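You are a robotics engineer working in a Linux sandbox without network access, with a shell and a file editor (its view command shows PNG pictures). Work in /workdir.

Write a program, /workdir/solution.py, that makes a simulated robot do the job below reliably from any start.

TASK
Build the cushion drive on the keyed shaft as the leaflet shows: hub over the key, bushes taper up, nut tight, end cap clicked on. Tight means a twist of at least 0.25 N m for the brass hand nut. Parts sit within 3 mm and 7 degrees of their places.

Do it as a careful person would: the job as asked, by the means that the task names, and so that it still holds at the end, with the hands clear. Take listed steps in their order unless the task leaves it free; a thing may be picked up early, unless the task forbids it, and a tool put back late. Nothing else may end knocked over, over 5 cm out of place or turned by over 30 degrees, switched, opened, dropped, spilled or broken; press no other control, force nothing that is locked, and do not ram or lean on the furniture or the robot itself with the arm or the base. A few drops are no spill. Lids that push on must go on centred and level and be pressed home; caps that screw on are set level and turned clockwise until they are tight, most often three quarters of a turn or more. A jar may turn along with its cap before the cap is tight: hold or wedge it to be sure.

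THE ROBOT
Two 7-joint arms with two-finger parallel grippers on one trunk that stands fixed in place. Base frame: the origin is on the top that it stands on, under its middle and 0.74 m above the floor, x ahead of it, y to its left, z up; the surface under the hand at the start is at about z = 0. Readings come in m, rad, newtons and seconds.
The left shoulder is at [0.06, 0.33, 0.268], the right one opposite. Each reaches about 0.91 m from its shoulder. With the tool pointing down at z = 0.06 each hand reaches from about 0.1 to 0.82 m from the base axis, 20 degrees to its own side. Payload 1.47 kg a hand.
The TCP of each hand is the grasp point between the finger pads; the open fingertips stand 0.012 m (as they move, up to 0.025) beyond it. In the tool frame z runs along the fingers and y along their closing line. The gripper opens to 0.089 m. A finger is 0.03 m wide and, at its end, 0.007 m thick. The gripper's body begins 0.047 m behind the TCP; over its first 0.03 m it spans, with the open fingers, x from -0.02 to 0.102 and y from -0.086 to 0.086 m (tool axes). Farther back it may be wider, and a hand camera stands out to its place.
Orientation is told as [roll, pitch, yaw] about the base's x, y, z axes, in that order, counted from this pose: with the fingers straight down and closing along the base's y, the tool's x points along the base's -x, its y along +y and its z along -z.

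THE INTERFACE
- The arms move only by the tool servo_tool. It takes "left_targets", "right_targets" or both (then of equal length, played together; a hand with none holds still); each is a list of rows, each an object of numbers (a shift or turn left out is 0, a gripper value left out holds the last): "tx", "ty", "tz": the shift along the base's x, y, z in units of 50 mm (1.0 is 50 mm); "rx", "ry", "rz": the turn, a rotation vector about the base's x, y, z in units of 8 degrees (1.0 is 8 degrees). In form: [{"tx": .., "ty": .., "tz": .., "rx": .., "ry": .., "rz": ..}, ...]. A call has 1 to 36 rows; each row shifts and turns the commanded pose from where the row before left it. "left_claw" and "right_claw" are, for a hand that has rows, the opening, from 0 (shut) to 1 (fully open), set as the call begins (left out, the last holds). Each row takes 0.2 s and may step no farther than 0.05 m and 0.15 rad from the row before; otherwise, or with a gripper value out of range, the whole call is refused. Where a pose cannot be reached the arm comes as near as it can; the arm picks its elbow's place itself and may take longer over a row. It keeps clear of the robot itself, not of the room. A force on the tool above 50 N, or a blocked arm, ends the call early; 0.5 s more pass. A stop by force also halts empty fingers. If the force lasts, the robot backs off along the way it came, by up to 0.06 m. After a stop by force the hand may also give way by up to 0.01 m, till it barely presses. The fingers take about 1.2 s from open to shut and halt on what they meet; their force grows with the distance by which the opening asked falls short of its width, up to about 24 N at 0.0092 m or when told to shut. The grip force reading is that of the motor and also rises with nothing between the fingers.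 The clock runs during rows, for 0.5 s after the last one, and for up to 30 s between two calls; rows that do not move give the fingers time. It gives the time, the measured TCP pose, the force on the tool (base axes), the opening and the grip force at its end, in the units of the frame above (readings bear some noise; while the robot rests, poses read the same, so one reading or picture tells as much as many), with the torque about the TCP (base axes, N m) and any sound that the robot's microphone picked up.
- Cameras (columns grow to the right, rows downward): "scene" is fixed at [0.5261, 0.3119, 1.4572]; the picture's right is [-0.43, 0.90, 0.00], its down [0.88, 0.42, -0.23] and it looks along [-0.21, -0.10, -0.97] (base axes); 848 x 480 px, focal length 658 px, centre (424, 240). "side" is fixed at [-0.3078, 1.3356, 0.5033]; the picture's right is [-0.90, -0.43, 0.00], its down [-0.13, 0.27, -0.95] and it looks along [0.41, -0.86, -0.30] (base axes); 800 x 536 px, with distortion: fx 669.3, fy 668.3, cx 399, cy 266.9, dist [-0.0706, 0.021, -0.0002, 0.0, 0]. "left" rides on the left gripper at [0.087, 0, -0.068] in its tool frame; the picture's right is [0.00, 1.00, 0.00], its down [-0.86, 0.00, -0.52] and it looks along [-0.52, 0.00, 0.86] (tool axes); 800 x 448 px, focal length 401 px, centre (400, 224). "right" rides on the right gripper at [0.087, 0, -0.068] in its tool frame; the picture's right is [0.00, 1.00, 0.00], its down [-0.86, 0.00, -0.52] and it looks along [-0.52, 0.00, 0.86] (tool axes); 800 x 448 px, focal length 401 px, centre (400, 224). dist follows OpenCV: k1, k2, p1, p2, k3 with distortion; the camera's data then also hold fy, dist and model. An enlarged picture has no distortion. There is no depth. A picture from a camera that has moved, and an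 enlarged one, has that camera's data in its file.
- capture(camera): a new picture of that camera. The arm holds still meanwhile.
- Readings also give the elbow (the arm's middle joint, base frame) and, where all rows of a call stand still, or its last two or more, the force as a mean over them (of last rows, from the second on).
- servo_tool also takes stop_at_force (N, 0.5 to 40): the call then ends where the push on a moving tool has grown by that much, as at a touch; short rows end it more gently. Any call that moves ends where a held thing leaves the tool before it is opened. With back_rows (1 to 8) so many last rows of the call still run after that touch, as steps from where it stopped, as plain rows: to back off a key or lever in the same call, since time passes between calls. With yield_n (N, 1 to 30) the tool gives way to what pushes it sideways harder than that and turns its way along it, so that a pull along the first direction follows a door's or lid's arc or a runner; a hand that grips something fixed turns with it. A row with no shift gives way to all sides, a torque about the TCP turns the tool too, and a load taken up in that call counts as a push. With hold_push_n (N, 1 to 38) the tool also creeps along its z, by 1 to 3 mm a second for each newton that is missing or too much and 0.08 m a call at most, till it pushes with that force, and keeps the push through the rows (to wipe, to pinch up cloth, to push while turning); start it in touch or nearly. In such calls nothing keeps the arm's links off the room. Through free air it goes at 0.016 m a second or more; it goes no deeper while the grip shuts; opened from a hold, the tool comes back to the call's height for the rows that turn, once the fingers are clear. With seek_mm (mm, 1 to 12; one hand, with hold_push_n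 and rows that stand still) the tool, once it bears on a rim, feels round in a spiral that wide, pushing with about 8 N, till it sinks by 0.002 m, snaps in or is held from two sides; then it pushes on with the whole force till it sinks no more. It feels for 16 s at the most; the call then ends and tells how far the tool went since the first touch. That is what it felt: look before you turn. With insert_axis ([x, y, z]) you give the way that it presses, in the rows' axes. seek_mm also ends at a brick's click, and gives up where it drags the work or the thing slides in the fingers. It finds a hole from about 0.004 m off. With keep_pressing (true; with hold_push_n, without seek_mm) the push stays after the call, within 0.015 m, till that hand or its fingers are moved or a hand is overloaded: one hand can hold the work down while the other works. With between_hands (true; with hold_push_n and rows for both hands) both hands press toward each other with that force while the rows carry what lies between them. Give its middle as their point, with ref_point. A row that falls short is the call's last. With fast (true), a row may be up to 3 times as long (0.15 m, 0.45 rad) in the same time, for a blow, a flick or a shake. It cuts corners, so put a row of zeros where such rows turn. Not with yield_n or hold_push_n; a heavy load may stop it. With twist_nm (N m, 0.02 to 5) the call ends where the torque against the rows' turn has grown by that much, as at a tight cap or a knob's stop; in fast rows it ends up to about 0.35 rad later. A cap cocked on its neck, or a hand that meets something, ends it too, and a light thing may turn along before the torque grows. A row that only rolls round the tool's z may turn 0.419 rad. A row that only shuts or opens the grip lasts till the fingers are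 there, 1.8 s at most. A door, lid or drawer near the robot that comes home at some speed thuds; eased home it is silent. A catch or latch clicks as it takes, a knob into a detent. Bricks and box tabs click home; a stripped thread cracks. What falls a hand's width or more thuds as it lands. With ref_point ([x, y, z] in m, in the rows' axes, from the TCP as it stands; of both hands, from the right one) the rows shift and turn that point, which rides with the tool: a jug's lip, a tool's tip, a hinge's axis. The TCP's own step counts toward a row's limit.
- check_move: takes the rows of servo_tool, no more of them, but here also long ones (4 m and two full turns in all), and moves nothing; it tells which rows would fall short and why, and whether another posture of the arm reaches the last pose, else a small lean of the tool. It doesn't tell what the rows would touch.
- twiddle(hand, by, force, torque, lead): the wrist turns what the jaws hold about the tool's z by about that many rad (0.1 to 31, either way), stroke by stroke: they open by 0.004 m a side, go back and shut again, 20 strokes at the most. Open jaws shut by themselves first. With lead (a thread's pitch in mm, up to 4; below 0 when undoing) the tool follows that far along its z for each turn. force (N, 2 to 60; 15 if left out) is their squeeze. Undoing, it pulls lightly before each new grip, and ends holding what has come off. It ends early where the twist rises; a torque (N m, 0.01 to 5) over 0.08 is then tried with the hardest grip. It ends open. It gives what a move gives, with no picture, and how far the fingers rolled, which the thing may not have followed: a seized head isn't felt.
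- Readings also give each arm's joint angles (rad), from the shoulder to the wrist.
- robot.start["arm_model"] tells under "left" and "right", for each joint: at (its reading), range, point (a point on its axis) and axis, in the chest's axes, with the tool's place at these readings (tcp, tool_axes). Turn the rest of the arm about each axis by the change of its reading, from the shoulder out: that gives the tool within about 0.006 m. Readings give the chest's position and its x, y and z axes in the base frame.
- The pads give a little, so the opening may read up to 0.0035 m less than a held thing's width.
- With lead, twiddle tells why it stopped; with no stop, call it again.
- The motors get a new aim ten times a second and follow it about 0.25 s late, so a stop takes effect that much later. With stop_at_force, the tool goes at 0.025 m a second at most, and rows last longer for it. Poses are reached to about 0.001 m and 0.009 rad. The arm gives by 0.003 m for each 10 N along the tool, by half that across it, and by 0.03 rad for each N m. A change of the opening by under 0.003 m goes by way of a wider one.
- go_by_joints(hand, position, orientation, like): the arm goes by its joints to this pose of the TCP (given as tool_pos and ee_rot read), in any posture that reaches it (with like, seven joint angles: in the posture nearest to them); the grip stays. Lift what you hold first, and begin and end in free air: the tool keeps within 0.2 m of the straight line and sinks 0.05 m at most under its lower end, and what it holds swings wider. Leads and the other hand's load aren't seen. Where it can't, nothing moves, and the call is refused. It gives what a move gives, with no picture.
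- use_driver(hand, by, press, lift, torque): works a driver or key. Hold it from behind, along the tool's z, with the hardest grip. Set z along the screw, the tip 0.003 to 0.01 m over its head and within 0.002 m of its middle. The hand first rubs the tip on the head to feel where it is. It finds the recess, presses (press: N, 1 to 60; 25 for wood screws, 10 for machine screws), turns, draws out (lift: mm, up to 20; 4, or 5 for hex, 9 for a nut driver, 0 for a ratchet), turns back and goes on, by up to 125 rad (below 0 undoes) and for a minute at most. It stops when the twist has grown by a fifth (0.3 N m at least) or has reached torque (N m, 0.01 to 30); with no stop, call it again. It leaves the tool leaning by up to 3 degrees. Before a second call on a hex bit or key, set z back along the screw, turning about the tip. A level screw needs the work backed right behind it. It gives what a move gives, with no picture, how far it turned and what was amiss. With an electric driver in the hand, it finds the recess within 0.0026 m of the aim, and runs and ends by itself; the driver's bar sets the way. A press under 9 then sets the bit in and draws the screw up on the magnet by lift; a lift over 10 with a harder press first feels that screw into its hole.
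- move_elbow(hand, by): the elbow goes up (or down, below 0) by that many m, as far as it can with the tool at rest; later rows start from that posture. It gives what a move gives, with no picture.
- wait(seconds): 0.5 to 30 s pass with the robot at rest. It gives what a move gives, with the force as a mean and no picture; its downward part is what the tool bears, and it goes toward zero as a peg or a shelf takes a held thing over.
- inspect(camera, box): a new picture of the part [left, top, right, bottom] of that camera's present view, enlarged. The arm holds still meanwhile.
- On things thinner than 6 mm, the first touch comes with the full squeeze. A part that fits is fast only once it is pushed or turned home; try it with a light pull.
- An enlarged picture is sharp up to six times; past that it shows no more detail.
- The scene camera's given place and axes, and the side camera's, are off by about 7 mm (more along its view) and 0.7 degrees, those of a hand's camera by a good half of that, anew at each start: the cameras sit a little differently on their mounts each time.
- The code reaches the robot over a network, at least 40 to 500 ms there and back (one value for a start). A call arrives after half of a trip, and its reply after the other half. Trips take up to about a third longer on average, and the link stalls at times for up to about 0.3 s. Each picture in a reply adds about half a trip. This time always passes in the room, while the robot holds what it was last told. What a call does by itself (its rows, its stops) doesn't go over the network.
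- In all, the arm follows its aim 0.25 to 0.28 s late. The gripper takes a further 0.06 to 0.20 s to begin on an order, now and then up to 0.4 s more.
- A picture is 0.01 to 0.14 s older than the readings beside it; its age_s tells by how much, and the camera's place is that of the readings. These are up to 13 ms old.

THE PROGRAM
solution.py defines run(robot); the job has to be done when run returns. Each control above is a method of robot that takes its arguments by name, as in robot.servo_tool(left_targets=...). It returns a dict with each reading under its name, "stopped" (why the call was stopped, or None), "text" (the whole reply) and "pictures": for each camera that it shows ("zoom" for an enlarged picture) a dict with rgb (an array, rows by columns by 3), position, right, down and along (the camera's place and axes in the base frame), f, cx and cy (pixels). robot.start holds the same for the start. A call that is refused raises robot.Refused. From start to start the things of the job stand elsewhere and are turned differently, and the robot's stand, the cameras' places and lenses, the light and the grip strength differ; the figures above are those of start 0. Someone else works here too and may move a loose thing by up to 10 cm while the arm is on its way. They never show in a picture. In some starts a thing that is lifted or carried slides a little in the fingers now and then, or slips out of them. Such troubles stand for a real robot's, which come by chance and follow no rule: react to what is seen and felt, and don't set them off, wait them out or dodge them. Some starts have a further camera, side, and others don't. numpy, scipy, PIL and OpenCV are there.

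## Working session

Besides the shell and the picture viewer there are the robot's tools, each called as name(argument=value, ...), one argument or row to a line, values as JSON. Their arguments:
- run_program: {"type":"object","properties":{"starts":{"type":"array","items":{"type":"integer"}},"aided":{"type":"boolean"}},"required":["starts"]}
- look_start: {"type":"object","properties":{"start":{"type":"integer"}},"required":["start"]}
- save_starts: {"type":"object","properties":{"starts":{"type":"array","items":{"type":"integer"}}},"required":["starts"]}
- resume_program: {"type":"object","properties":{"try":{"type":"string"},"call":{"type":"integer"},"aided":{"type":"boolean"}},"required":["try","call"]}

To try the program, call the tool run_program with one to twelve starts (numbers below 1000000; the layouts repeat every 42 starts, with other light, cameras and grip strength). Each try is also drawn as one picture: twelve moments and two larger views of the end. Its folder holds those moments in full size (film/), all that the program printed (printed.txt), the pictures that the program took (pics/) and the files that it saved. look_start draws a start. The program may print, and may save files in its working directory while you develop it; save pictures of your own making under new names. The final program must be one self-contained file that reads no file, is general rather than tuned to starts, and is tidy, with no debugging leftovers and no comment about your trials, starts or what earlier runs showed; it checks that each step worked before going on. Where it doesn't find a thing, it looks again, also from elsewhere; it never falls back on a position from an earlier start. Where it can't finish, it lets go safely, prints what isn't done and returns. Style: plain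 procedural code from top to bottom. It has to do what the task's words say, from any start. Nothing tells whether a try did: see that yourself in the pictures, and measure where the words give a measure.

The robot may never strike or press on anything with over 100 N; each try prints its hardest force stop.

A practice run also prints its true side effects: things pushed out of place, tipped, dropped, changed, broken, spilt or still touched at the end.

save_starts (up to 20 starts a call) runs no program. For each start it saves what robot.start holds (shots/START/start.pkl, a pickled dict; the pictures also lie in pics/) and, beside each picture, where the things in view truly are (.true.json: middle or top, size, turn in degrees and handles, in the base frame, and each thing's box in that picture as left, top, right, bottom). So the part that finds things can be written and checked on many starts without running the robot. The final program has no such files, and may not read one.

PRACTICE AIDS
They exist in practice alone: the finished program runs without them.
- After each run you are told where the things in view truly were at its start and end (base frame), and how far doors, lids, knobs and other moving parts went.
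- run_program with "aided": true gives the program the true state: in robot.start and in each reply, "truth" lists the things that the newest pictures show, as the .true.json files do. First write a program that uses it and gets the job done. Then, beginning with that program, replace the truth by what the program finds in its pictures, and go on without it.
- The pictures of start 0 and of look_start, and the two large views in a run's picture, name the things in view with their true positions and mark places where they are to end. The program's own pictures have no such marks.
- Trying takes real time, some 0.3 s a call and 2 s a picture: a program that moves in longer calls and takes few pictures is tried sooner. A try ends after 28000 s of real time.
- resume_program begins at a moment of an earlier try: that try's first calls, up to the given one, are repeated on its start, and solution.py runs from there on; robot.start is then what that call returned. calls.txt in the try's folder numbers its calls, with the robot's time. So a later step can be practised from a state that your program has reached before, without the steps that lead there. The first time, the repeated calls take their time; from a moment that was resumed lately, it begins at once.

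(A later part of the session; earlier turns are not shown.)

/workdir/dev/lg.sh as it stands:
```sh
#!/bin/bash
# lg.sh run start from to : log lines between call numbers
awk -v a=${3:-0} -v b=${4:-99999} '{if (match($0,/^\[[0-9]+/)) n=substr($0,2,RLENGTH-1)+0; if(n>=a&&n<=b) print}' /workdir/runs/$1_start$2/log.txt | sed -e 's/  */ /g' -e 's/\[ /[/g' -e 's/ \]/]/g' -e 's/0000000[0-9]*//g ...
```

```bash
cd /workdir/dev; cat src/50_plan.py src/60_job.py
```

```text
# ---------------------------------------------------------------- planning

# The face by which a part is held: its radius and its lowest and highest point, in mm.
FACE = {"hub": (17, 33, 46), "pin": (6, 12, 34.3), "bush": (11, 1, 17), "sleeve": (21, 26, 37),
        "pulley": (26.9, 23.5, 32), "washer": (26, 0.5, 7.5), "spacer": (15.9, 2, 16.5), "nut": (19.6, 4.2, 16.4),
        "cap": (9.5, 1, 13.5)}
# The turn after which a part fits its place again; parts not named fit at any turn.
PERIOD = {"hub": 360, "pulley": 60}
YAWS = np.arange(0, 360, 15)
YAW_TURNS = turn(np.radians(YAWS)[:, None] * UP)
STEEPEST = np.radians(62)
# The arms keep their hands this far from the axes of their stands.
STAND_ROOM = 0.086
# A squat part that has to be turned over is let go this far over the bench, to make room for the fingers.
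DROP = 0.005
SIGHT_LINE = np.linspace(CAMERA, [0.025, 0, -0.005], 12)


def nearer_hand(point):
    return "left" if point[1] > 0 else "right"


def grip_width(part):
    return HEIGHT[part["kind"]] if part.get("endwise") else 2 * FACE[part["kind"]][0] * MM


def holds_of(kind):
    """For each pitch of the tool against a part: the tool's axes, its places in the part's frame and their costs."""
    if kind not in STATE["holds"]:
        radius, low, high = np.array(FACE[kind]) * MM
        line = np.linspace(low, high, 50)[:, None] * UP
        tip, fingers = tip_reach(2 * radius), hand_points(2 * radius + 0.003)
        fingers = fingers[(fingers[:, 1] >= 0) & (fingers[:, 2] > -0.07)]
        tips = grid(0.024, 0.0015, [[0.55, 0, 0], UP]) + UP * (low + high) / 2
        STATE["holds"][kind] = []
        for pitch in np.radians(np.arange(-180, 180, 10)):
            axes = tool_axes(0, pitch)
            local, places = (line - tips[:, None]) @ axes, tips - axes[:, 2] * tip
            touch = (abs(local[..., 0]) < 0.014) & (local[..., 2] < -0.0005) & (local[..., 2] > -0.03)
            length = touch.mean(1) * (high - low)
            enough = min(0.014, high - low)
            fits = length > 0.3 * enough
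            fits[fits] = distance_to(make_thing(kind, [0, 0, 0]), fingers @ axes.T + places[fits, None]).min(1) > 0.0011
            costs = 4 * np.maximum(1 - length / enough, 0) ** 2 + length / 0.1 + abs(tips[:, 0]) / 0.02
            STATE["holds"][kind].append((axes, places[fits], costs[fits]))
    return STATE["holds"][kind]


def squared_up(part):
    """A round part with its frame turned so that y lies level."""
    axis = part["R"][:, 2]
    if part["kind"] in PERIOD:
        return part
    if abs(axis[2]) > 0.9999:
        axis = part["p"] - SHOULDER[nearer_hand(part["p"])]
    return {**part, "R": turn(UP * heading(axis)) @ turn([0, tilt_of(part), 0])}


def likely_holds(part, seat, coaxial):
    """A few holds at each pitch that keep the fingers off the ground at both ends: (least cost, cost, place, axes)."""
    holds, pad = [], corners(*finger_boxes(grip_width(part))[0])
    for axes, places, costs in holds_of(part["kind"]):
        pads, leans, room = pad @ axes.T + places[:, None], [], 1.0
        for thing in (part, seat):
            ups = thing["R"][2] @ YAW_TURNS
            up = ups[(ups @ axes[:, 2]).argmin()]
            leans.append(np.arccos(np.clip(-up @ axes[:, 2], -1, 1)))
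            lowest = (EDGES[part["kind"]][:, :3] @ up).min()
            under = np.clip(thing["p"][2] + lowest - floor_at(middle(thing), STATE["things"]), 0, DROP)
            room = np.minimum(room, (pads @ up).min(1) - lowest + under)
        fits = (room > 0.0012) & ((abs(places[:, 0]) < 1e-4) & (axes[2, 2] < -0.999) | (not coaxial))
        if max(leans) < STEEPEST and fits.any():
            costs = np.where(fits, costs + np.maximum(1 - room / 0.004, 0), np.inf)
            choices = {(costs + places @ (axes[:, 2] * shallow)).argmin()
                       for shallow in (0, 130, [400, 0, 0], [1500, 0, 0], 500 * UP)}
            holds += [(costs[i] + sum(leans), costs[i], places[i], axes) for i in choices]
    return sorted(holds, key=lambda hold: hold[0])


def end_holds(part):
    """Holds across the two ends of a lying part, deep ones and shallow ones, in the same form."""
    holds, line = [], np.array(OUTLINE[part["kind"]]) * MM
    face = min(line[abs(line[:, 1] - end) < 0.5 * MM, 0].max() for end in (0, HEIGHT[part["kind"]]))
    for extra, depth in ((0, min(RADIUS[part["kind"]] - 0.004, 0.008)), (1.5, 0.001), (3, 0.003 - face)):
        for aside in np.arange(-0.012, 0.013, 0.003):
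            for yaw in np.radians([90, 82, 98, -90, -82, -98]):
                axes = tool_axes(heading(part["R"][:, 2]) + yaw)
                place = middle(part) + axes @ [aside, 0, depth - tip_reach(grip_width(part))]
                cost = abs(aside) / 0.02 + 3 * abs(np.cos(yaw)) + extra
                holds.append((cost, cost, (place - part["p"]) @ part["R"], part["R"].T @ axes))
    return sorted(holds, key=lambda hold: hold[0])


def rate_poses(parts, hold, widths, things, wanted):
    """The tool's poses round parts for one hold, with a cost that is endless where the hand doesn't fit."""
    frames = np.vstack([part["R"] @ YAW_TURNS for part in parts])
    places = frames @ hold[0] + np.repeat([part["p"] for part in parts], len(YAWS), 0)
    axes = frames @ hold[1]
    lean = np.arccos(np.clip(-axes[:, 2, 2], -1, 1))
    gaps = np.where((lean < STEEPEST) & (abs(axes[:, 2, 1]) < 0.1), 1.0, 0.0)
    opened = hand_points(widths[-1])
    for foot in SHOULDER.values():
        if np.linalg.norm(parts[0]["p"] - foot) < 0.25:
            away = np.linalg.norm((opened @ axes.transpose(0, 2, 1) + places[:, None] - foot)[..., :2], axis=2)
            gaps *= away.min(1) > STAND_ROOM
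    for points, back in ((finger_points(widths[-1]), 0), (hand_points(*widths), 0), (opened, 0.03)):
        fits = gaps > 0.001
        if fits.any():
            gaps[fits] = np.minimum(gaps[fits], clearance(points - UP * back, places[fits], axes[fits], things))
    hidden = clearance(SIGHT_LINE, places, axes, known("shaft")) < 0.012
    return places, axes, np.where(gaps > 0.001, lean + hidden + 2 * np.maximum(1 - gaps / wanted, 0) ** 2, np.inf)


def rate_reach(hand, places, axes, costs, banned):
    """Add how hard the poses are for an arm to reach; gives the wrist's angles too."""
    costs, wrist = costs.copy(), np.zeros(len(costs))
    for bad_hand, (place, bad_axes) in banned:
        if bad_hand == hand:
            costs[(np.linalg.norm(places - place, axis=1) < 0.03) & (np.sum(axes * bad_axes, (1, 2)) > 2.9)] = np.inf
    reach = np.linalg.norm((places - 0.27 * axes[:, :, 2] - SHOULDER[hand])[:, :2], axis=1)
    fits = np.isfinite(costs) & (reach > 0.13) & (reach < 0.68)
    costs[~fits] = np.inf
    if fits.any():
        places, axes, reach = places[fits], axes[fits], reach[fits]
        joints, room = inverse(hand, places, axes)
        points, pole = forward(hand, joints)[2], known("pole")[0]
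        links = np.vstack([np.linspace(points[:, 3], points[:, 4], 10), [points[:, 5]]])
        from_pole = np.linalg.norm(((links - pole["p"]) @ pole["R"])[..., :2], axis=2).min(0)
        links = np.vstack([links, np.linspace(points[:, 5], places, 6), [places + axes @ CAMERA / 2]])
        from_other = np.linalg.norm((links - SHOULDER[OTHER[hand]])[..., :2], axis=2).min(0)
        costs[fits] += (np.where((from_pole > 0.11) & (from_other > 0.21) & (room > 0.02), 0, np.inf)
                        + 0.04 / np.maximum(room, 0.02) + 0.3 * abs(joints[:, 4]) + abs(reach - 0.3) / 2
                        + 10 * np.maximum(0.2 - reach, 0) + 4 * np.maximum(reach - 0.5, 0)
                        + 10 * np.maximum(0.26 - from_other, 0))
        wrist[fits] = joints[:, 6]
    return costs, wrist


def plan_transfer(part, seats, banned=(), coaxial=False):
    """Choose hand, pose and opening for taking a part to one of the seats; None where there is no way."""
    width, others, part = grip_width(part), all_but(part), squared_up(part)
    matched = np.tile((YAWS[:, None] - YAWS) % PERIOD.get(part["kind"], 15) == 0, len(seats))
    openings = [(0, [width, width + 0.014]), (0.6, [width, width + 0.007]), (0.8, np.linspace(width, OPEN, 7))]
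    best = {"cost": np.inf}
    for least, hold_cost, *hold in end_holds(part) if part.get("endwise") else likely_holds(part, seats[0], coaxial):
        if 1.3 * least + 0.4 > best["cost"]:
            break
        puts, put_costs = None, {}
        for extra, widths in openings:
            if least + extra + 0.4 > best["cost"]:
                break
            picks = rate_poses([part], hold, widths, others, 0.007)
            for hand in SHOULDER:
                pick_cost, pick_wrist = rate_reach(hand, *picks, banned)
                if hold_cost + extra + pick_cost.min() >= best["cost"]:
                    continue
                puts = puts or rate_poses(seats, hold, [width, width + 0.006], others, 0.004)
                put_cost, put_wrist = put_costs[hand] = put_costs.get(hand) or rate_reach(hand, *puts, banned)
                costs = np.where(matched, pick_cost[:, None] + put_cost, np.inf) + hold_cost + extra
                costs += 0.15 * abs(pick_wrist[:, None] - put_wrist) + 0.3 * STATE["parked"][hand]
                i, j = np.unravel_index(costs.argmin(), costs.shape)
                if costs[i, j] < best["cost"]:
                    best = {"cost": costs[i, j], "hand": hand, "opening": widths[-1], "seats": seats,
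                            "pick": (picks[0][i], picks[1][i])}
    return best if "hand" in best else None


def plan_put(hand, part, seats, banned):
    """The best seat for the part in a hand and the tool's pose there; None where there is none."""
    (place, axes), width, frame = tool_pose(hand), grip_width(part), part["R"]
    if part["kind"] not in PERIOD and not part.get("endwise"):
        frame = frame @ turn(UP * (heading(axes[:, 1] @ frame) + np.pi / 2))
    hold = (place - part["p"]) @ frame, frame.T @ axes
    nearly = [{**seat, "p": seat["p"] + UP * 0.002} for seat in seats]
    puts = rate_poses(nearly, hold, [width, width + 0.006], all_but(part), 0.004)
    costs, wrist = rate_reach(hand, *puts, banned)
    costs += np.where(np.tile(YAWS % PERIOD.get(part["kind"], 15), len(seats)), np.inf, 0)
    best = (costs + 0.15 * abs(wrist - reading(hand, "joint angles")[6])).argmin()
    return (seats[best // len(YAWS)], (puts[0][best], puts[1][best])) if np.isfinite(costs[best]) else None


def resting_places(part, tilt):
    """Roomy places on the bench, within easy reach of one arm or both, for setting a part down at a tilt."""
    spots = grid(0.52, 0.02) + [0.3, 0, 0]
    spots = spots[abs(spots[:, 0] - 0.32) < 0.17]
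    room = np.min([distance_to(thing, spots + UP * 0.01) for thing in all_but(part)], axis=0)
    worth = np.minimum(room, 0.09) - 0.03 * np.linalg.norm(spots - part["p"], axis=1)
    awkward = [np.maximum(abs(np.linalg.norm(spots - foot, axis=1) - 0.39) - 0.08, 0) for foot in SHOULDER.values()]
    drop = DROP * (part["kind"] != "pin" and abs(tilt - tilt_of(part)) > 0.5)
    yaws = np.radians(np.arange(0, 360, 45 if 0 < tilt < np.pi or part["kind"] == "hub" else 360))
    return [{**resting(part["kind"], spots[best], tilt, yaw, drop), "drop": drop} for yaw in yaws
            for best in {(worth - penalty).argmax() for penalty in (*awkward, sum(awkward))}]


def landed(place):
    return {**place, "p": place["p"] - UP * place.get("drop", 0)}


def resting_tilts(kind):
    """Upright, lying and upside down."""
    return 0, np.radians(97 if kind == "pin" else 90), np.pi


def plan_onward(part, banned=(), stages=1):
    """A plan to the drive; with more stages, else to set the part down upright, or else lying."""
    plan = plan_transfer(part, seats_for(part["kind"]), banned, part["kind"] == "nut")
    for tilt in resting_tilts(part["kind"])[:stages - 1]:
        plan = plan or plan_transfer(part, resting_places(part, tilt), banned)
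    return plan


def plan_by_bench(part, stages, banned):
    """A plan to set a part down at one of the places from which it is easiest to take onward."""
    places = resting_places(part, resting_tilts(part["kind"])[stages - 1])
    if not plan_transfer(part, places, banned):
        return None
    things, STATE["things"] = STATE["things"], all_but(part)
    plans = [plan_onward(landed(place), banned, stages) for place in places]
    STATE["things"], costs = things, np.array([plan["cost"] if plan else np.inf for plan in plans])
    plan = None
    for limit in (costs.min() + 0.8, np.inf):
        good = [place for place, cost in zip(places, costs) if cost < limit]
        plan = plan or (plan_transfer(part, good, banned) if good else None)
    return plan


# ---------------------------------------------------------------- surveying

COUNT = {"pulley": 1, "hub": 1, "washer": 1, "sleeve": 1, "cap": 1, "nut": 1, "spacer": 1, "bush": 6, "pin": 6}
# Camera places for seeing the whole bench: bearing from the shoulder, distance, height and pitch.
SURVEY = [(100, 0.40, 0.38, -10), (55, 0.50, 0.40, -20), (30, 0.38, 0.37, 0), (20, 0.52, 0.42, -25),
          (-20, 0.52, 0.42, -25), (-50, 0.40, 0.38, -10), (-85, 0.34, 0.38, 0)]
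# Camera places round a point, wide and close: side, pitch and distance.
ROUND_ABOUT = [(100, 0, 0.29), (0, -10, 0.31), (-100, 0, 0.29)]
CLOSE_BY = [(90, 0, 0.24), (-90, 0, 0.24)]
PLATE_YAWS = np.radians(np.arange(-90, 90, 6))


def known(kind, seated=None):
    return [thing for thing in STATE["things"]
            if thing["kind"] == kind and seated in (None, thing.get("seated", False))]


def all_but(part):
    return [thing for thing in STATE["things"] if thing is not part]


def seats_for(kind):
    """The free places of the drive for a kind of part."""
    shaft = known("shaft")[0]
    spots, yaw = [shaft["p"]], heading(shaft["R"][:, 0]) * (kind == "hub")
    if kind == "pin":
        spots = [hub["p"] + hub["R"] @ spot for hub in known("hub", True) for spot in level(HOLE_ANGLES) * HOLE_CIRCLE]
    elif kind == "bush":
        spots = [pin["p"] for pin in known("pin", True)]
    elif kind == "pulley":
        bearings = np.array([heading(bush["p"] - shaft["p"]) for bush in known("bush", True)])
        yaw = np.angle(np.exp(6j * (bearings - HOLE_ANGLES[0])).sum()) / 6
    return [{**make_thing(kind, spot * [1, 1, 0] + UP * SEAT[kind], turn(UP * yaw)), "seated": True} for spot in spots
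            if all(np.linalg.norm((spot - part["p"])[:2]) > 0.015 for part in known(kind, True))]


def survey(hand):
    """Pictures of an arm's half of the bench, each time from somewhat other places."""
    views, offset = [], [0, 12, -10][STATE["surveys"].count(hand) % 3]
    STATE["surveys"].append(hand)
    for bearing, distance, height, pitch in SURVEY:
        bearing = OUTWARD[hand] * np.radians(bearing + offset)
        axes = tool_axes(bearing, np.radians(pitch))
        place = SHOULDER[hand] + UP * height - axes @ CAMERA
        if any(travel(hand, (place + level(bearing) * distance * share, axes)) for share in (1, 0.8, 0.6)):
            views.append(look(hand))
    return views


def look_at(hand, point, stations):
    """Pictures of a point from stations: side counted from the arm's bearing, pitch and distance."""
    views = []
    for side, pitch, distance in stations:
        axes = tool_axes(heading(point - SHOULDER[hand]) + np.radians(side), np.radians(pitch))
        if travel(hand, (point - axes @ (CAMERA + distance * unit(np.array([-0.37, 0, 0.93]))), axes)):
            views.append(look(hand))
    return views


def note_wall(shaft):
    """The plate lies square on the bench, and the room's wall stands behind it."""
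    wall = make_thing("wall", shaft["p"], turn(UP * wrap(heading(shaft["R"][:, 0]), np.pi)))
    STATE["things"] = [thing for thing in STATE["things"] if thing["kind"] != "wall"] + [wall]


def find_wall():
    """Before an arm swings out, look for the plate; if need be the hands tip back under their wrists for it."""
    for _ in range(3):
        found = [find_fixture([look(camera)], "shaft", PLATE_YAWS) for camera in STATE["mount"]]
        found = [shaft for shaft in found if shaft and shaft["merit"] > 0.15]
        if found:
            return note_wall(max(found, key=lambda shaft: shaft["merit"]))
        for hand in SHOULDER:
            place, axes = tool_pose(hand)
            tipped = turn([0, 0.2, 0]) @ axes
            move(hand, [(place + 0.27 * (tipped - axes)[:, 2], tipped)])


def find_shaft():
    """Survey the bench till the shaft is found; gives the pictures."""
    views = []
    for _ in range(3):
        views += survey("right") + survey("left")
        shaft = find_fixture(views, "shaft", PLATE_YAWS)
        if shaft:
            STATE["things"].append(shaft)
            note_wall(shaft)
            return views
    raise RuntimeError("the shaft was not found")


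def measure_camera(hand, views):
    """Measure a camera's mount on the shaft's plate; adds its pictures to the views and gives the shaft's pose."""
    shaft = known("shaft")[0]
    for side in (100, 60, 140):
        views += look_at(hand, shaft["p"] + UP * 0.017, [(-side, 0, 0.28), (100 - side, -20, 0.29), (side, 0, 0.28)])
        own = [view for view in views if view["hand"] == hand]
        measured = measure_mount(hand, views_of(own, shaft["p"], 12), shaft)
        if measured:
            return measured
    raise RuntimeError(f"the {hand} camera could not be measured on the plate")


def study_bench():
    """Find the fixtures, measure both cameras' mounts, then find the parts."""
    find_wall()
    views, shaft, square = find_shaft(), known("shaft")[0], heading(known("wall")[0]["R"][:, 0])
    others = [find_fixture(views, "rack", np.radians(np.arange(-90, 90, 3))),
              find_fixture(views, "leaflet", square + np.radians(np.arange(-30, 30, 3)), np.radians(30))]
    others = [thing for thing in others if thing]
    STATE["things"] += others
    left, right = measure_camera("left", views), measure_camera("right", views)
    shaft.update(left, p=(left["p"] + right["p"]) / 2)
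    shaft.update(face_the_key(views_of(views, shaft["p"], 6), shaft))
    for thing in others:
        thing.update(refine(views, thing, ON_BENCH, widths=(4, 3, 2, 1.5)))
    for kind, count in COUNT.items():
        STATE["things"] += best_parts(fit_on_bench(views, kind, count, STATE["things"]), STATE["things"])[:count]
    for hub in known("hub"):
        hub.update(face_the_key(views_of(views, hub["p"]), hub))


def misses(part):
    """How often a part was looked or reached for in vain at this place."""
    return sum(np.linalg.norm(middle(part) - place) < 0.008 for place in STATE["misses"])


def likeliest(parts):
    """The best of several sightings with its worth, which each miss at that place lessens."""
    return max([(part["merit"] * 0.8 ** misses(part), part) for part in parts], key=lambda pair: pair[0],
               default=(0.0, None))


def sightings_on_things(views, kind, near):
    """Poses of a part that has come to rest on the things near a place, or on its own seat."""
    things = STATE["things"]
    carriers = [thing for thing in things if thing["kind"] in ("shaft", "rack", *HOLES)
                and distance_to(thing, near * [1, 1, 0]) < 0.1 and tilt_of(thing) < 0.1]
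    parts = best_parts([pose for carrier in carriers for pose in fit_perched(views, kind, carrier, things)], things)
    if kind == STATE["step"] and any(carrier["kind"] == "shaft" for carrier in carriers):
        nearest = views_of(views, known("shaft")[0]["p"] + UP * 0.05, 3)
        parts += [fit_on_seat(nearest, seat, things) for seat in seats_for(kind)]
    return [part for part in parts if part["merit"] > 0.25]


def find_again(kind, near):
    """Look for a missing part: round the place where it was last, round the drive, then over the whole bench."""
    hand, things, views, parts = nearer_hand(near), STATE["things"], [], []
    for place, enough in ((near, 0.34), (known("shaft")[0]["p"], 0.3), (hand, 0.3), (OTHER[hand], 0.0)):
        close = not isinstance(place, str)
        taken = look_at(hand, place * [1, 1, 0] + UP * 0.02, ROUND_ABOUT) if close else survey(place)
        views += [without_known_edges(view, things) for view in taken]
        if not views:
            continue
        parts += best_parts(fit_on_bench(views, kind, COUNT[kind] - len(known(kind)), things), things)
        if close and likeliest(parts)[0] < 0.5:
            parts += sightings_on_things(views, kind, place)
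        worth, part = likeliest(parts)
        if worth > enough:
            things.append(face_the_key(views_of(views, part["p"]), part) if kind == "hub" else part)
            return


def lose(part):
    """A part is not where it was thought to be: forget it and look for it."""
    STATE["things"] = all_but(part)
    STATE["misses"].append(middle(part))
    find_again(part["kind"], part["p"])
```

```bash
cd /workdir/dev; cat src/70_handle.py
```

```text
# ---------------------------------------------------------------- handling

def aligned(tool, part, seat):
    """The tool's pose that brings the held part to a seat by the smallest turn."""
    rotation = Rotation.align_vectors(seat["R"][:, 2], part["R"][:, 2])[0].as_matrix()
    if part["kind"] in PERIOD:
        twist = heading(seat["R"][:, 0]) - heading(rotation @ part["R"][:, 0])
        rotation = turn(UP * wrap(twist, np.radians(PERIOD[part["kind"]]))) @ rotation
    return seat["p"] + rotation @ (tool[0] - part["p"]), rotation @ tool[1]


def holding(hand, part):
    return -0.005 < reading(hand, "width") - grip_width(part) < 0.002


def inspect_part(hand, part):
    """Measure a part from close by, and which way round it is; tells whether it is there."""
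    views, kind, blockers = [look(hand)], part["kind"], things_near(all_but(part), part["p"])
    seen = other = polish(views, sweep(views, part, grid(0.003, 0.0005), blockers), ON_BENCH, blockers)
    if abs(part["R"][2, 2]) > 0.999:
        other = fit_standing(views, kind, middle(part) * [1, 1, 0], all_but(part))
    elif kind not in EITHER_WAY:
        other = polish(views, sweep(views, flipped(part), grid(0.005, 0.0005), blockers), ON_BENCH, blockers)
    seen = other if other["merit"] > seen["merit"] + 0.04 else seen
    if seen["merit"] > 0.3:
        part.update(face_the_key(views, seen) if kind == "hub" else seen)
    return seen["merit"] > 0.3


def choose_plan(part, banned, aside=False):
    """A plan straight to the drive, or else to a place on the bench where the part is easier to take."""
    part["endwise"], tilts = False, resting_tilts(part["kind"])
    plan = None if aside else plan_onward(part, banned)
    for stages, tilt in enumerate(tilts, 1):
        if aside:
            plan = plan or plan_transfer(part, resting_places(part, tilt), banned)
        else:
            plan = plan or plan_by_bench(part, stages, banned)
    if plan is None and abs(tilt_of(part) - tilts[1]) < 0.2:
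        part["endwise"] = True
        plan = plan_transfer(part, resting_places(part, tilts[1]), banned)
    return plan


def in_the_way(part, banned):
    """A loose neighbour without which the part could be taken."""
    things = STATE["things"]
    loose = [thing for thing in things_near(all_but(part), part["p"], 0.2)
             if thing["kind"] in COUNT and not thing.get("seated")]
    for other in sorted(loose, key=lambda thing: np.linalg.norm(thing["p"] - part["p"])):
        STATE["things"] = all_but(other)
        plan, STATE["things"] = choose_plan(part, banned), things
        if plan:
            return other
    return None


def draw_out(part):
    """Where the fingers can't get round a part, draw it toward open room under the shut fingertips."""
    hand, others, ways = nearer_hand(part["p"]), all_but(part), 0.035 * level(np.radians(YAWS))
    way = ways[np.mean([np.min([distance_to(thing, middle(part) + ways * share) for thing in others], axis=0)
                        for share in (0.5, 1)], axis=0).argmax()]
    skin = EDGES[part["kind"]][:, :3] @ part["R"].T + part["p"]
    tops = skin[skin[:, 2] > skin[:, 2].max() - 0.0007]
    tops = np.vstack([tops.mean(0), tops[::1 + len(tops) // 12]])
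    places = np.repeat(tops + UP * tip_reach(0), len(YAWS), 0)
    axes = np.tile(YAW_TURNS @ DOWN, (len(tops), 1, 1))
    gaps = np.min([clearance(hand_points(0), places + way * share, axes, others) for share in (0, 0.5, 1)], axis=0)
    costs = abs(axes[:, :, 1] @ unit(way)) + np.linalg.norm(places - places[0], axis=1) / 0.02
    costs = rate_reach(hand, places, axes, np.where(gaps > 0.001, costs, np.inf), ())[0]
    place, axes = places[costs.argmin()], axes[costs.argmin()]
    if np.isfinite(costs.min()) and travel(hand, raised((place, axes), 0.07), 0):
        ease_to(hand, raised((place, axes), 0.004), 0.001)
        move(hand, [raised(STATE["aim"][hand], -0.007)], stop_at_force=3)
        if STATE["reading"]["stopped"]:
            move(hand, [(STATE["aim"][hand][0] + way, axes)], speed=0.02, hold_push_n=4)
        move(hand, [raised(STATE["aim"][hand], 0.07)], speed=0.1)


def approach(part, aside):
    """Plan, go over the part and measure it, till the plan stands; None where there is none for now."""
    banned = []
    for _ in range(10):
        plan = choose_plan(part, banned, aside)
        if plan is None:
            other = not aside and in_the_way(part, banned)
            if other:
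                return transfer(other, aside=True)
            if misses(part):
                draw_out(part)
            return lose(part)
        hand, pick, before = plan["hand"], plan["pick"], dict(part)
        if travel(hand, backed(pick, 0.07), plan["opening"]):
            if not inspect_part(hand, part) and not misses(part):
                return lose(part)
            plan["pick"] = aligned(pick, before, part)
            if np.linalg.norm(plan["pick"][0] - pick[0]) > 0.004 or np.sum(plan["pick"][1] * pick[1]) < 2.99:
                continue
            if within_reach(hand, plan["pick"]):
                return plan
        banned.append((hand, pick))
    return None


def grasp(plan, part):
    """Close the fingers on a part and lift it; tells whether they hold it."""
    hand, pick = plan["hand"], plan["pick"]
    move(hand, [backed(pick, 0.02)], speed=0.1)
    if ease_to(hand, pick, 0.001) or np.linalg.norm(reading(hand, "tool_pos") - pick[0]) < 0.004:
        set_fingers(hand, 0)
        if holding(hand, part):
            place, axes = tool_pose(hand)
            across = axes[:, 1]
            if not part["endwise"]:
                part["R"] = turn(np.cross(across, part["R"][:, 2]) * (across @ part["R"][:, 2])) @ part["R"]
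            part["p"] = part["p"] + across * ((place - middle(part)) @ across)
            STATE["held"][hand] = part
            rises = [seat["p"][2] + hover_over(seat) - part["p"][2] for seat in plan["seats"]
                     if np.linalg.norm((seat["p"] - part["p"])[:2]) < 0.008]
            lifted = raised(pick, max([0.012 * (plan["opening"] < OPEN), *rises]))
            move(hand, [lifted, backed(lifted, 0.04)], speed=0.1)
            return True
    set_fingers(hand, plan["opening"])
    move(hand, [backed(pick, 0.07)], speed=0.1)
    return False


def carry(hand, part, goal):
    """Carry the held part low and slowly to a pose of the tool; tells whether it got there."""
    (place, axes), things = tool_pose(hand), all_but(part)
    skin = (EDGES[part["kind"]][::3, :3] @ part["R"].T + part["p"] - place) @ axes
    points = np.vstack([hand_points(grip_width(part)), skin])
    heights = np.arange(0.04 - (points @ axes.T)[:, 2].min(), 0.36, 0.03)
    rising = [raised((place, axes), least=height) for height in heights]
    headroom = np.minimum.accumulate(clearance(points, *map(np.array, zip(*rising)), things))
    way = find_way(hand, goal, heights[headroom > min(headroom[0], 0) - 0.002], points, things, 0.015, detours=True)
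    return bool(way) and move(hand, lowered([(place, axes), *way, goal], points, things, 0.018)[1:], speed=0.15)


def measure_held(view, part):
    """Measure how a part lies in the fingers; tells whether it lies about as it was taken."""
    axes, pivot, blockers = view["tool"][1], middle(part), known("shaft")
    still = refine([view], part, np.array([0.001, 0.0003, 0, 0, 0, 0.02]), blockers, axes, (4, 3, 2, 1.5, 1))
    slid = [{**part, "p": pivot + rotation @ (part["p"] - pivot), "R": rotation @ part["R"]}
            for rotation in turn(grid(0.52, 0.087, [axes[:, 1]]))]
    slid += [] if part["kind"] in EITHER_WAY else [flipped(part)]
    slid = [sweep([view], pose, grid(0.009, 0.00075, axes.T[::2]), blockers) for pose in slid]
    slid = [refine([view], pose, np.array([0.002, 0.0003, 0.002, 0.003, 0.05, 0.02]), blockers, axes)
            for pose in sorted(slid, key=lambda pose: -np.nansum(match([view], pose, blockers)))[:3]]
    merits = [max(merit([view], still, blockers), 0.15)] + [merit([view], pose, blockers) - 0.06 for pose in slid]
    before = dict(part)
    part.update([still, *slid][np.argmax(merits)], merit=max(merits))
    return np.linalg.norm(part["p"] - before["p"]) < 0.004 and part["R"][:, 2] @ before["R"][:, 2] > 0.997


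def follow_hub(views):
    """The hub has some play on the key: turn it, with its pins and bushes, as the pictures show."""
    group = [part for kind in ("hub", "pin", "bush") for part in known(kind, True)]
    centre, turns = group[0]["p"], turn(grid(0.12, 0.005, [UP]))
    total = np.zeros(len(turns))
    for view in views:
        for part in group:
            points, _, normals = visible_edges(view, part, things_near(all_but(part), centre, 0.1))
            if len(points):
                total += edge_strength(view, project(view, centre + (points - centre) @ turns.transpose(0, 2, 1)),
                                       normals).sum(1)
    rotation = turns[total.argmax()]
    for part in group:
        part.update(p=centre + rotation @ (part["p"] - centre), R=rotation @ part["R"])


def measure_seat(view, held, seat):
    """Measure the hub under a pin, or the pin under a bush, once more; gives the seat anew."""
    if not seat.get("seated") or held["kind"] not in ("pin", "bush"):
        return seat
    follow_hub([view])
    under = min(known("hub" if held["kind"] == "pin" else "pin", True),
                key=lambda thing: np.linalg.norm(thing["p"] - seat["p"]))
    play = np.array([0.0002, 0.0002, 0, 0, 0, 0.03] if held["kind"] == "pin" else [0.0005, 0.0005, 0, 0, 0, 0])
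    under.update(refine([view], under, play, things_near(all_but(under), held["p"]), widths=(3, 2, 1.5, 1)))
    return min(seats_for(held["kind"]), key=lambda other: np.linalg.norm(other["p"] - seat["p"]))


def entry_over(seat):
    """How far over its seat a part first has to fit."""
    return ENTRY[seat["kind"]] - seat["p"][2] if seat.get("seated") else 0.008


def hover_over(seat):
    """How far over its seat a part is carried."""
    on_shaft = seat.get("seated") and COUNT[seat["kind"]] == 1
    return HEIGHT["shaft"] + 0.012 - seat["p"][2] if on_shaft else entry_over(seat) + 0.018


def lower(hand, part, height, force=8):
    """Lower the held part straight down till its foot is at a height or it bears."""
    move(hand, [raised(STATE["aim"][hand], height - part["p"][2])], stop_at_force=force)


def insert(hand, part, seat):
    """Lower the held part onto its seat, feeling for the way in where it bears; tells whether it is down."""
    place, axes = tool_pose(hand)
    ready = raised(aligned((place, axes), part, seat), entry_over(seat) + 0.0035)
    if hover_over(seat) > entry_over(seat) + 0.025:
        move(hand, [raised(ready, hover_over(seat) - entry_over(seat) - 0.01)], speed=0.05)
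    ease_to(hand, ready, 0.0004, (part["p"] - place) @ axes)
    if not holding(hand, part) or part["p"][2] > seat["p"][2] + entry_over(seat) + 0.006:
        return False
    lower(hand, part, seat["p"][2] - 0.003)
    for spiral in (2, 4) if seat.get("seated") else ():
        if holding(hand, part) and part["p"][2] > seat["p"][2] + 0.003:
            move(hand, [STATE["aim"][hand]], hold_push_n=12, seek_mm=spiral, insert_axis=[0, 0, -1])
    return holding(hand, part) and part["p"][2] < seat["p"][2] + 0.003


def release(hand):
    """Open the fingers as far as there is room, and draw them off upward."""
    part, (place, axes) = STATE["held"].pop(hand), tool_pose(hand)
    widths = grip_width(part) + np.array([0.006, 0.010, 0.014, 0.020])
    gaps = np.hstack([clearance(finger_points(width), place[None], axes[None], all_but(part)) for width in widths])
    move(hand, [(place, axes)], width=widths[gaps >= min(gaps[0] - 0.001, 0.005)][-1])
    move(hand, [raised(STATE["aim"][hand], 0.075)], speed=0.1)


def deliver(hand, part, seats):
    """Bring the held part to one of the seats and leave it there; tells whether that worked."""
    banned = []
    for _ in range(5):
        choice = holding(hand, part) and plan_put(hand, part, seats, banned)
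        if not choice:
            break
        seat, put = choice
        if not carry(hand, part, raised(put, hover_over(seat))):
            banned.append((hand, put))
            continue
        view = look(hand)
        if not measure_held(view, part):
            continue
        seat = measure_seat(view, part, seat)
        if insert(hand, part, seat):
            release(hand)
            part.update(landed(seat), merit=0.4)
            return True
        if holding(hand, part):
            move(hand, [raised(put, hover_over(seat))], speed=0.05)
    return False


def put_down(hand, part):
    """Free the hand of a part that can't be fitted now; tells whether it was set down at a known place."""
    if any(deliver(hand, part, resting_places(part, tilt)) for tilt in resting_tilts(part["kind"])):
        return True
    if holding(hand, part):
        lower(hand, part, 0.0, force=5)
    release(hand)
    return False


def check_seated(hand, part):
    """Look whether a part sits home; one that is caught higher up counts as loose, one that is gone is sought."""
    views = [look(hand)]
    if part["kind"] in ("pin", "bush"):
        follow_hub(views)
    seen = fit_on_seat(views, part, all_but(part))
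    if seen["merit"] < 0.25 or not seen["seated"]:
        seen = fit_on_seat(views + look_at(hand, middle(part), CLOSE_BY), part, all_but(part))
    part.update(seen)
    if seen["merit"] < 0.2:
        lose(part)


def transfer(part, aside=False):
    """Make one attempt to bring a part to the drive, or to set it aside."""
    part["attempts"] = part.get("attempts", 0) + 1
    plan = approach(part, aside)
    if plan is None:
        return
    hand = plan["hand"]
    if not grasp(plan, part):
        lose(part)
    elif deliver(hand, part, plan["seats"]):
        if part.get("seated"):
            check_seated(hand, part)
    elif not put_down(hand, part):
        lose(part)


# ---------------------------------------------------------------- the job

TIGHT, PITCH = 0.3, 1.5
# The height of the nut's foot when it is screwed down on the spacer.
NUT_DOWN = 0.099


def busy_hand():
    return "right" if STATE["parked"]["left"] else "left"


def next_part(kind):
    """The loose part to take next: awkward ones first, while there is room on the hub, then the nearest."""
    return min(known(kind, False), key=lambda part: (
        (part.get("attempts", 0) + misses(part)) // 2, tilt_of(part) < 0.1 and part["p"][2] < 0.02,
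        np.linalg.norm(part["p"] - SHOULDER[nearer_hand(part["p"])]) > 0.17,
        np.linalg.norm(part["p"] - SHOULDER[busy_hand()])))


def fit_all(kind):
    """Bring all parts of a kind to their seats."""
    STATE["step"], searches = kind, 0
    for _ in range(2 * COUNT[kind] + 8):
        if known(kind, False):
            transfer(next_part(kind))
        elif len(known(kind)) < COUNT[kind] and searches < 3:
            searches += 1
            find_again(kind, known("shaft")[0]["p"] + level(2.1 * searches) * 0.12)
    if len(known(kind, True)) < COUNT[kind]:
        raise RuntimeError(f"a {kind} could not be {'fitted' if known(kind, False) else 'found'}")


def measure_bushes():
    """Measure all bushes anew, so that the pulley's holes meet them; any that isn't home is fitted again."""
    views = look_at(busy_hand(), known("shaft")[0]["p"] + UP * 0.05, CLOSE_BY)
    follow_hub(views)
    for bush in known("bush", True):
        seen = fit_on_seat(views, bush, all_but(bush))
        if seen["merit"] > 0.25:
            bush.update(seen)
    fit_all("bush")


def over_shaft(hand, height, width):
    """The tool upright on the shaft's axis, its fingertips at a height."""
    place = known("shaft")[0]["p"] + UP * (height + tip_reach(width))
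    return place, tool_axes(heading(place - SHOULDER[hand]))


def measure_height(hand, part):
    """Look from over the shaft how high a part sits on it."""
    if not travel(hand, over_shaft(hand, 0.16, 0.054), 0.054):
        raise RuntimeError("the shaft is out of reach")
    views = [look(hand)]
    part["p"] = known("shaft")[0]["p"] + UP * part["p"][2]
    part["p"] = sweep(views, part, grid(0.012, 0.0002, [UP]))["p"]
    return part["p"][2]


def try_twist(hand):
    """Grip the nut and turn on in small steps; gives the twist that it bears with the hand at rest."""
    set_fingers(hand, 0)
    for _ in range(20):
        place, axes = STATE["aim"][hand]
        move(hand, [(place, turn(-UP * 0.008) @ axes)])
        twist = abs(reading(hand, "moment")[2])
        if twist > TIGHT:
            break
    set_fingers(hand, 0.054)
    return twist


def tighten_nut():
    """Screw the nut down till it is on the spacer and the wrist measures the twist."""
    hand, nut = busy_hand(), known("nut")[0]
    for _ in range(6):
        pose = over_shaft(hand, measure_height(hand, nut) + 0.005, grip_width(nut))
        if ease_to(hand, pose, 0.0006):
            stopped = call("twiddle", hand=hand, by=22, torque=TIGHT + 0.05, lead=PITCH)["stopped"]
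            settle(hand, pose, exact=False)
            twist = try_twist(hand) if stopped else 0.0
            if twist > TIGHT and measure_height(hand, nut) < NUT_DOWN + 0.003:
                return twist
    raise RuntimeError("the nut did not come tight")


def press_cap():
    """Press on the cap with the shut fingers, unless it has snapped on already."""
    hand, cap = busy_hand(), known("cap")[0]
    for force in (10, 20, 30):
        if not STATE["snapped"]:
            top = measure_height(hand, cap) + HEIGHT["cap"]
            set_fingers(hand, 0)
            move(hand, [over_shaft(hand, top - 0.015, 0)], stop_at_force=force)
            move(hand, [raised(STATE["aim"][hand], 0.03)], speed=0.05)
    if not STATE["snapped"]:
        raise RuntimeError("the cap was not heard to click")


def let_go():
    """Set down what is still held, and take both hands away."""
    for hand, part in list(STATE["held"].items()):
        put_down(hand, part)
    for hand in SHOULDER:
        if not STATE["parked"][hand] and not park(hand):
            move(hand, [raised(STATE["aim"][hand], least=0.3)])


def begin(robot):
    STATE.update(robot=robot, reading=robot.start, held={}, holds={}, misses=[], surveys=[], snapped=False,
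                 step=None, parked={"left": False, "right": False}, barred={"left": [], "right": []})
    STATE["aim"] = {hand: tool_pose(hand) for hand in SHOULDER}
    STATE["things"] = [make_thing("stand", foot) for foot in SHOULDER.values()]
    STATE["things"] += [make_thing("post", [0, 0, 0]), make_thing("pole", [-0.012, 0, 0.11], turn([0, -0.22, 0]))]


def run(robot):
    begin(robot)
    left_to_do = list(SEAT)
    try:
        study_bench()
        for kind in SEAT:
            if kind == "pulley":
                measure_bushes()
            fit_all(kind)
            if kind == "nut":
                print(f"The nut is tight: {tighten_nut():.2f} N m.")
            if kind == "cap":
                press_cap()
            left_to_do.remove(kind)
        print("The drive is built.")
    except Exception as trouble:
        print(f"Not done: {', '.join(left_to_do)}; {trouble}.")
    let_go()
```

```bash
cd /workdir/dev; for s in 100 102 108 101; do echo "=== $s"; grep -n "CHECKPOINT cap" /workdir/runs/028_start$s/log.txt | head -20; tail -3 /workdir/runs/028_start$s/log.txt | cut -c1-150; done
```

```text
=== 100
1139:[958 2074] CHECKPOINT cap
1167:[982 2125] CHECKPOINT cap
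1206:[1018 2190] CHECKPOINT cap
1236:[1042 2252] CHECKPOINT cap
1267:[1065 2307] CHECKPOINT cap
1306:[1095 2373] CHECKPOINT cap
1344:[1124 2436] CHECKPOINT cap
1381:[1152 2500] CHECKPOINT cap
1417:[1179 2561] CHECKPOINT cap
1455:[1208 2625] CHECKPOINT cap
1486:[1231 2677] CHECKPOINT cap
1524:[1261 2742] CHECKPOINT cap
[1291 2808] move right [0.213 0.049 0.21 ] ok err [-0.6 -0.8 -0.5] [-1. -1.  0.] F [0.5 0.7 0.3] w 0.0391  
[1292 2815] gbj right [ 0.06 -0.77  0.42] ok err [-0.  -0.2  0.4] [-2.  2. -2.] F [0.3 0.4 0.1] w 0.0391  
[1293 2816] move right [ 0.06 -0.77  0.42] ok err [ 0.3 -0.3  0.4] [-2.  2.  0.] F [0.6 0.7 0.5] w 0.0886 {'width': 0.089} 
=== 102
1318:[785 1450] CHECKPOINT cap
1373:[810 1500] CHECKPOINT cap
1435:[843 1554] CHECKPOINT cap
1490:[869 1620] CHECKPOINT cap
1556:[903 1676] CHECKPOINT cap
1606:[926 1728] CHECKPOINT cap
1670:[957 1804] CHECKPOINT cap
1746:[994 1876] CHECKPOINT cap
1797:[1019 1917] CHECKPOINT cap
1871:[1056 2045] CHECKPOINT cap
1919:[1078 2099] CHECKPOINT cap
1979:[1106 2159] CHECKPOINT cap
[1135 2226] gbj right [ 0.06 -0.77  0.42] ok err [-0.7 -0.1  0.1] [-2. -2. -2.] F [ 0.  -0.4 -0.2] w 0.0292  
[1136 2228]     servo_tool stopped:  [('hardest press of base, trunk or arm so far', '75 N'), ('stops so far', 1)]
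[1136 2228] move right [ 0.06 -0.77  0.42] ok err [ 0.2  0.5 -0.1] [ 2.  5. -2.] F [ 0.3  0.3 -0.2] w 0.0883 {'width': 0.089} 
=== 108
1599:[1301 2919] CHECKPOINT cap
1630:[1326 2967] CHECKPOINT cap
1652:[1343 3011] CHECKPOINT cap
1673:[1364 3050] CHECKPOINT cap
1701:[1394 3111] CHECKPOINT cap
1758:[1467 3248] CHECKPOINT cap
1816:[1541 3380] CHECKPOINT cap
1875:[1616 3512] CHECKPOINT cap
1933:[1690 3645] CHECKPOINT cap
1991:[1764 3777] CHECKPOINT cap
2050:[1839 3910] CHECKPOINT cap
2108:[1913 4044] CHECKPOINT cap
[1987 4178] look right
[1987 4178] <find_again 16.1s> ['cap [252.  100.5  -0. ] tilt 0.0 hd -69 yaw -0.0 m 0.60']
[1988 4184] gbj right [ 0.06 -0.77  0.42] ok err [-0.2  0.1  0.6] [ 2. -0. -4.] F [ 0.4 -0.5  0.4] w 0.0882  
=== 101
1015:[851 1933] CHECKPOINT cap
1051:[883 2003] CHECKPOINT cap
1146:[948 2221] CHECKPOINT cap
1232:[1011 2440] CHECKPOINT cap
1259:[1039 2497] CHECKPOINT cap
1305:[1100 2628] CHECKPOINT cap
1401:[1228 2869] CHECKPOINT cap
1469:[1314 3044] CHECKPOINT cap
1522:[1382 3188] CHECKPOINT cap
[1449 3321] look left
[1449 3321] <find_again 19.5s> []
[1450 3330] gbj left [0.06 0.77 0.42] ok err [0.3 0.  0.4] [-0. -2.  4.] F [0.4 0.2 0.3] w 0.089  
```

```bash
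cd /workdir/dev; W=170 ./lg.sh 028 100 950 1125 | grep -v "^\[[0-9 ]*\] \(move\|gbj\).* ok " | head -90
```

```text
[953 2068] <try_twist 0.0s> 0.52 M [0.02 0.03 0.]
[958 2074] look left
[958 2074] <measure_height 0.1s> nut 98.6
[958 2074] <tighten_nut 0.3s> 0.52
[958 2074] NOTE forced 4.36
[958 2074] CHECKPOINT cap
[958 2074] NOTE forced 4.36
[963 2082] look left
[963 2082] <inspect_part 0.2s> True cap [511.6 590.8 0.] tilt 0.0 hd 29 yaw 0.0 m 0.70 moved [0.1 0. -0.] None
[968 2089] <plan_put 0.1s> lean 30 seat [0.2741 0.0859 0.0145]
[972 2104] look left
[972 2104] <measure_held 0.2s> False shift(tool) [-1.53 0.2 3.99] turn [-0. 10.5 0.1] cap [271.2 88.5 37.7] tilt 80.0 hd -45 yaw -118.0 m 0.42 None
[972 2104] <plan_put 0.0s> lean 41 seat [0.3116 0.52 0.0145]
[976 2117] look left
[976 2117] <measure_held 0.2s> True shift(tool) [-0.44 0.16 -0.] turn [-0. 0. -0.] cap [311. 520.2 42.7] tilt 90.3 hd 0 yaw -90.3 m 0.54 None
[976 2117] <measure_seat 0.0s> moved [0. 0. 0.]
[980 2122] <insert 0.0s> True off seat [0.1 0.7 -0.1]
[982 2125] NOTE forced 5.49
[982 2125] CHECKPOINT cap
[982 2125] NOTE forced 5.49
[987 2136] look left
[987 2136] <inspect_part 0.1s> True cap [308.4 521.4 9.5] tilt 90.0 hd 0 yaw -179.5 m 0.66 moved [-3.3 1.4 -0.] None
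[993 2143] <plan_put 0.1s> lean 60 seat [0.28 0.08 0.0217]
[997 2160] look left
[997 2160] <measure_held 0.2s> False shift(tool) [-2.95 0.1 6.39] turn [0. 23.5 -0.3] cap [280.3 80.2 43.5] tilt 156.3 hd 60 yaw 60.3 m 0.64 None
[997 2160] <plan_put 0.2s> lean 36 seat [0.18 0.12 0.0217]
[1000 2167] look left
[1000 2167] <measure_held 0.2s> True shift(tool) [-0.15 0.36 0.] turn [-0. -0. -0.2] cap [180.3 119.9 49.7] tilt 179.7 hd 116 yaw 60.3 m 0.57 None
[1000 2167] <measure_seat 0.0s> moved [0. 0. 0.]
[1005 2173] <insert 0.0s> True off seat [-0.4 0.2 -3.5]
[1007 2176] NOTE forget cap [180. 120. 16.7] tilt 180.0 hd 0 yaw 180.0 m 0.40
[1012 2182] look left
[1015 2186] look left
[1018 2190] look left
[1018 2190] <find_again 1.3s> ['cap [177.6 116.5 16.7] tilt 180.0 hd 90 yaw -180.0 m 0.79']
[1018 2190] CHECKPOINT cap
[1018 2190] <choose_plan 7.7s> cap right cost 4.33 open 0.033 lean 60 pick [0.173 0.1004 0.0279] to cap [171.6 120. 14.5] tilt 90.0 hd 0 yaw 0.0 m 0.00
[1023 2212] look right
[1023 2212] <inspect_part 0.2s> True cap [178.3 118.1 16.7] tilt 180.0 hd 45 yaw -180.0 m 0.73 moved [0.6 1.6 -0.] None
[1028 2218] <plan_put 0.0s> lean 30 seat [0.2116 0.06 0.0145]
[1032 2232] look right
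[1032 2232] <measure_held 0.2s> False shift(tool) [-3.15 -0.14 2.63] turn [0. 7.4 -0.3] cap [216.7 60.4 41.5] tilt 97.4 hd 0 yaw -87.8 m 0.48 None
[1032 2232] <plan_put 0.0s> None
[1032 2232] <plan_put 0.0s> None
[1032 2232] <plan_put 0.0s> None
[1032 2232] <plan_put 0.1s> lean 53 seat [0.22 0.06 0.0217]
[1036 2244] look right
[1036 2244] <measure_held 0.2s> True shift(tool) [1.66 0.19 0.] turn [0. -0. 0.3] cap [219.9 61. 51.4] tilt 179.8 hd 129 yaw 166.4 m 0.46 None
[1036 2244] <measure_seat 0.0s> moved [0. 0. 0.]
[1040 2249] <insert 0.0s> True off seat [0.6 0.4 -2.7]
[1042 2252] CHECKPOINT cap
[1042 2252] <choose_plan 6.6s> cap right cost 4.42 open 0.033 lean 60 pick [0.2346 0.0518 0.0279] to cap [211.6 60. 14.5] tilt 90.0 hd 0 yaw 0.0 m 0.00
[1047 2269] look right
[1047 2269] <inspect_part 0.2s> True cap [217.1 57.3 16.7] tilt 180.0 hd 75 yaw -180.0 m 0.74 moved [-2.9 -2.7 -0.] None
[1052 2276] <plan_put 0.0s> lean 30 seat [0.2116 0.06 0.0145]
[1055 2287] look right
[1055 2287] <measure_held 0.2s> False shift(tool) [-2.68 0.05 3.13] turn [0. 6.9 -0.] cap [214.5 59.1 42.8] tilt 96.9 hd 0 yaw -101.9 m 0.48 None
[1055 2287] <plan_put 0.0s> None
[1055 2287] <plan_put 0.0s> None
[1055 2287] <plan_put 0.0s> None
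[1055 2287] <plan_put 0.1s> lean 53 seat [0.22 0.06 0.0217]
[1058 2298] look right
[1058 2298] <measure_held 0.2s> True shift(tool) [1.16 0.51 0.] turn [0. 0. 0.7] cap [220.5 60.2 51.] tilt 179.8 hd 163 yaw 89.1 m 0.48 None
[1058 2298] <measure_seat 0.0s> moved [0. 0. 0.]
[1063 2304] <insert 0.0s> True off seat [-0.1 1.6 -4.5]
[1065 2307] CHECKPOINT cap
[1065 2307] <choose_plan 5.4s> cap right cost 4.42 open 0.033 lean 60 pick [0.2346 0.0518 0.0279] to cap [211.6 60. 14.5] tilt 90.0 hd 0 yaw 0.0 m 0.00
[1070 2323] look right
[1070 2323] <inspect_part 0.2s> True cap [216.4 57.8 16.7] tilt 180.0 hd 78 yaw 180.0 m 0.74 moved [-3.6 -2.2 -0.] None
[1070 2323] <choose_plan 5.7s> cap right cost 4.43 open 0.033 lean 60 pick [0.2308 0.0494 0.0279] to cap [211.6 60. 14.5] tilt 90.0 hd 0 yaw 0.0 m 0.00
[1075 2334] look right
[1075 2334] <inspect_part 0.2s> True cap [216.5 57.6 16.7] tilt 180.0 hd 75 yaw 180.0 m 0.74 moved [0.1 -0.1 -0.] None
[1082 2343] <plan_put 0.0s> lean 30 seat [0.2116 0.06 0.0145]
[1085 2353] look right
[1085 2353] <measure_held 0.2s> False shift(tool) [-2.31 -0.08 3.15] turn [0. 7. -0.1] cap [213.2 59.2 40.4] tilt 97.0 hd 0 yaw -101.4 m 0.44 None
[1085 2353] <plan_put 0.0s> None
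[1085 2353] <plan_put 0.0s> None
[1085 2353] <plan_put 0.0s> None
[1085 2353] <plan_put 0.1s> lean 53 seat [0.22 0.06 0.0217]
[1088 2364] look right
[1088 2364] <measure_held 0.2s> True shift(tool) [0.75 0.73 0.] turn [0. 0. 0.8] cap [220.6 59.2 51.2] tilt 179.6 hd 111 yaw 89.7 m 0.49 None
[1088 2364] <measure_seat 0.0s> moved [0. 0. 0.]
[1093 2370] <insert 0.0s> True off seat [1.2 0.6 -2.9]
[1095 2373] CHECKPOINT cap
[1095 2373] <choose_plan 4.9s> cap right cost 4.42 open 0.033 lean 60 pick [0.2346 0.0518 0.0279] to cap [211.6 60. 14.5] tilt 90.0 hd 0 yaw 0.0 m 0.00
[1100 2388] look right
[1100 2388] <inspect_part 0.2s> True cap [217.2 56.3 16.7] tilt 180.0 hd 76 yaw 180.0 m 0.74 moved [-2.8 -3.7 -0.] None
[1100 2388] <choose_plan 5.0s> cap right cost 4.43 open 0.033 lean 60 pick [0.2316 0.0479 0.0279] to cap [211.6 60. 14.5] tilt 90.0 hd 0 yaw 0.0 m 0.00
[1105 2399] look right
[1105 2399] <inspect_part 0.2s> True cap [217.1 56.5 16.7] tilt 180.0 hd 75 yaw 180.0 m 0.75 moved [-0.1 0.1 -0.] None
```

```bash
cd /workdir/dev; grep -n "hardest press" /workdir/runs/028_start*/log.txt | awk -F: '!s[$1]++' | cut -c1-200; grep -B8 -m1 "hardest press" /workdir/runs/028_start102/log.txt | cut -c1-220; grep -l "hardest press" /workdir/runs/0*/log.txt
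```

```text
/workdir/runs/028_start102/log.txt:337:[290 463]     servo_tool stopped:  [('the left forearm leant on something, up to 45 N', ''), ('hardest press of base, trunk or arm so far', '45 N')]
[283 454] NOTE forced 3.33
[283 454] CHECKPOINT bush
[283 454] NOTE forced 3.33
[284 456] move left [0.264 0.07  0.21 ] ok err [-1.5 -0.   0.2] [-4.  2. -0.] F [ 0.1 -0.1 -0.2] w 0.0315  
[285 459] gbj left [ 0.356 -0.101  0.21 ] ok err [-1.2 -0.4 -0.7] [ 2.  1. -1.] F [-1.4 -1.2 -0.3] w 0.0315  
[286 460] move left [ 0.356 -0.101  0.062] ok err [ 2.3 -0.6 -1. ] [-1.  1. -3.] F [ 0.  -0.2  0.2] w 0.0355 {'width': 0.036} 
[288 461] look left
[288 461] <inspect_part 0.2s> True bush [ 405.1 -157.3   -0. ] tilt 0.0 hd 88 yaw 0.0 m 0.68 moved [-0.6  0.1 -0. ] | true off [0.9 0.3 0.5] tilt 0 yaw 115.0
[290 463]     servo_tool stopped:  [('the left forearm leant on something, up to 45 N', ''), ('hardest press of base, trunk or arm so far', '45 N')]
/workdir/runs/027_start94/log.txt
/workdir/runs/028_start102/log.txt
```

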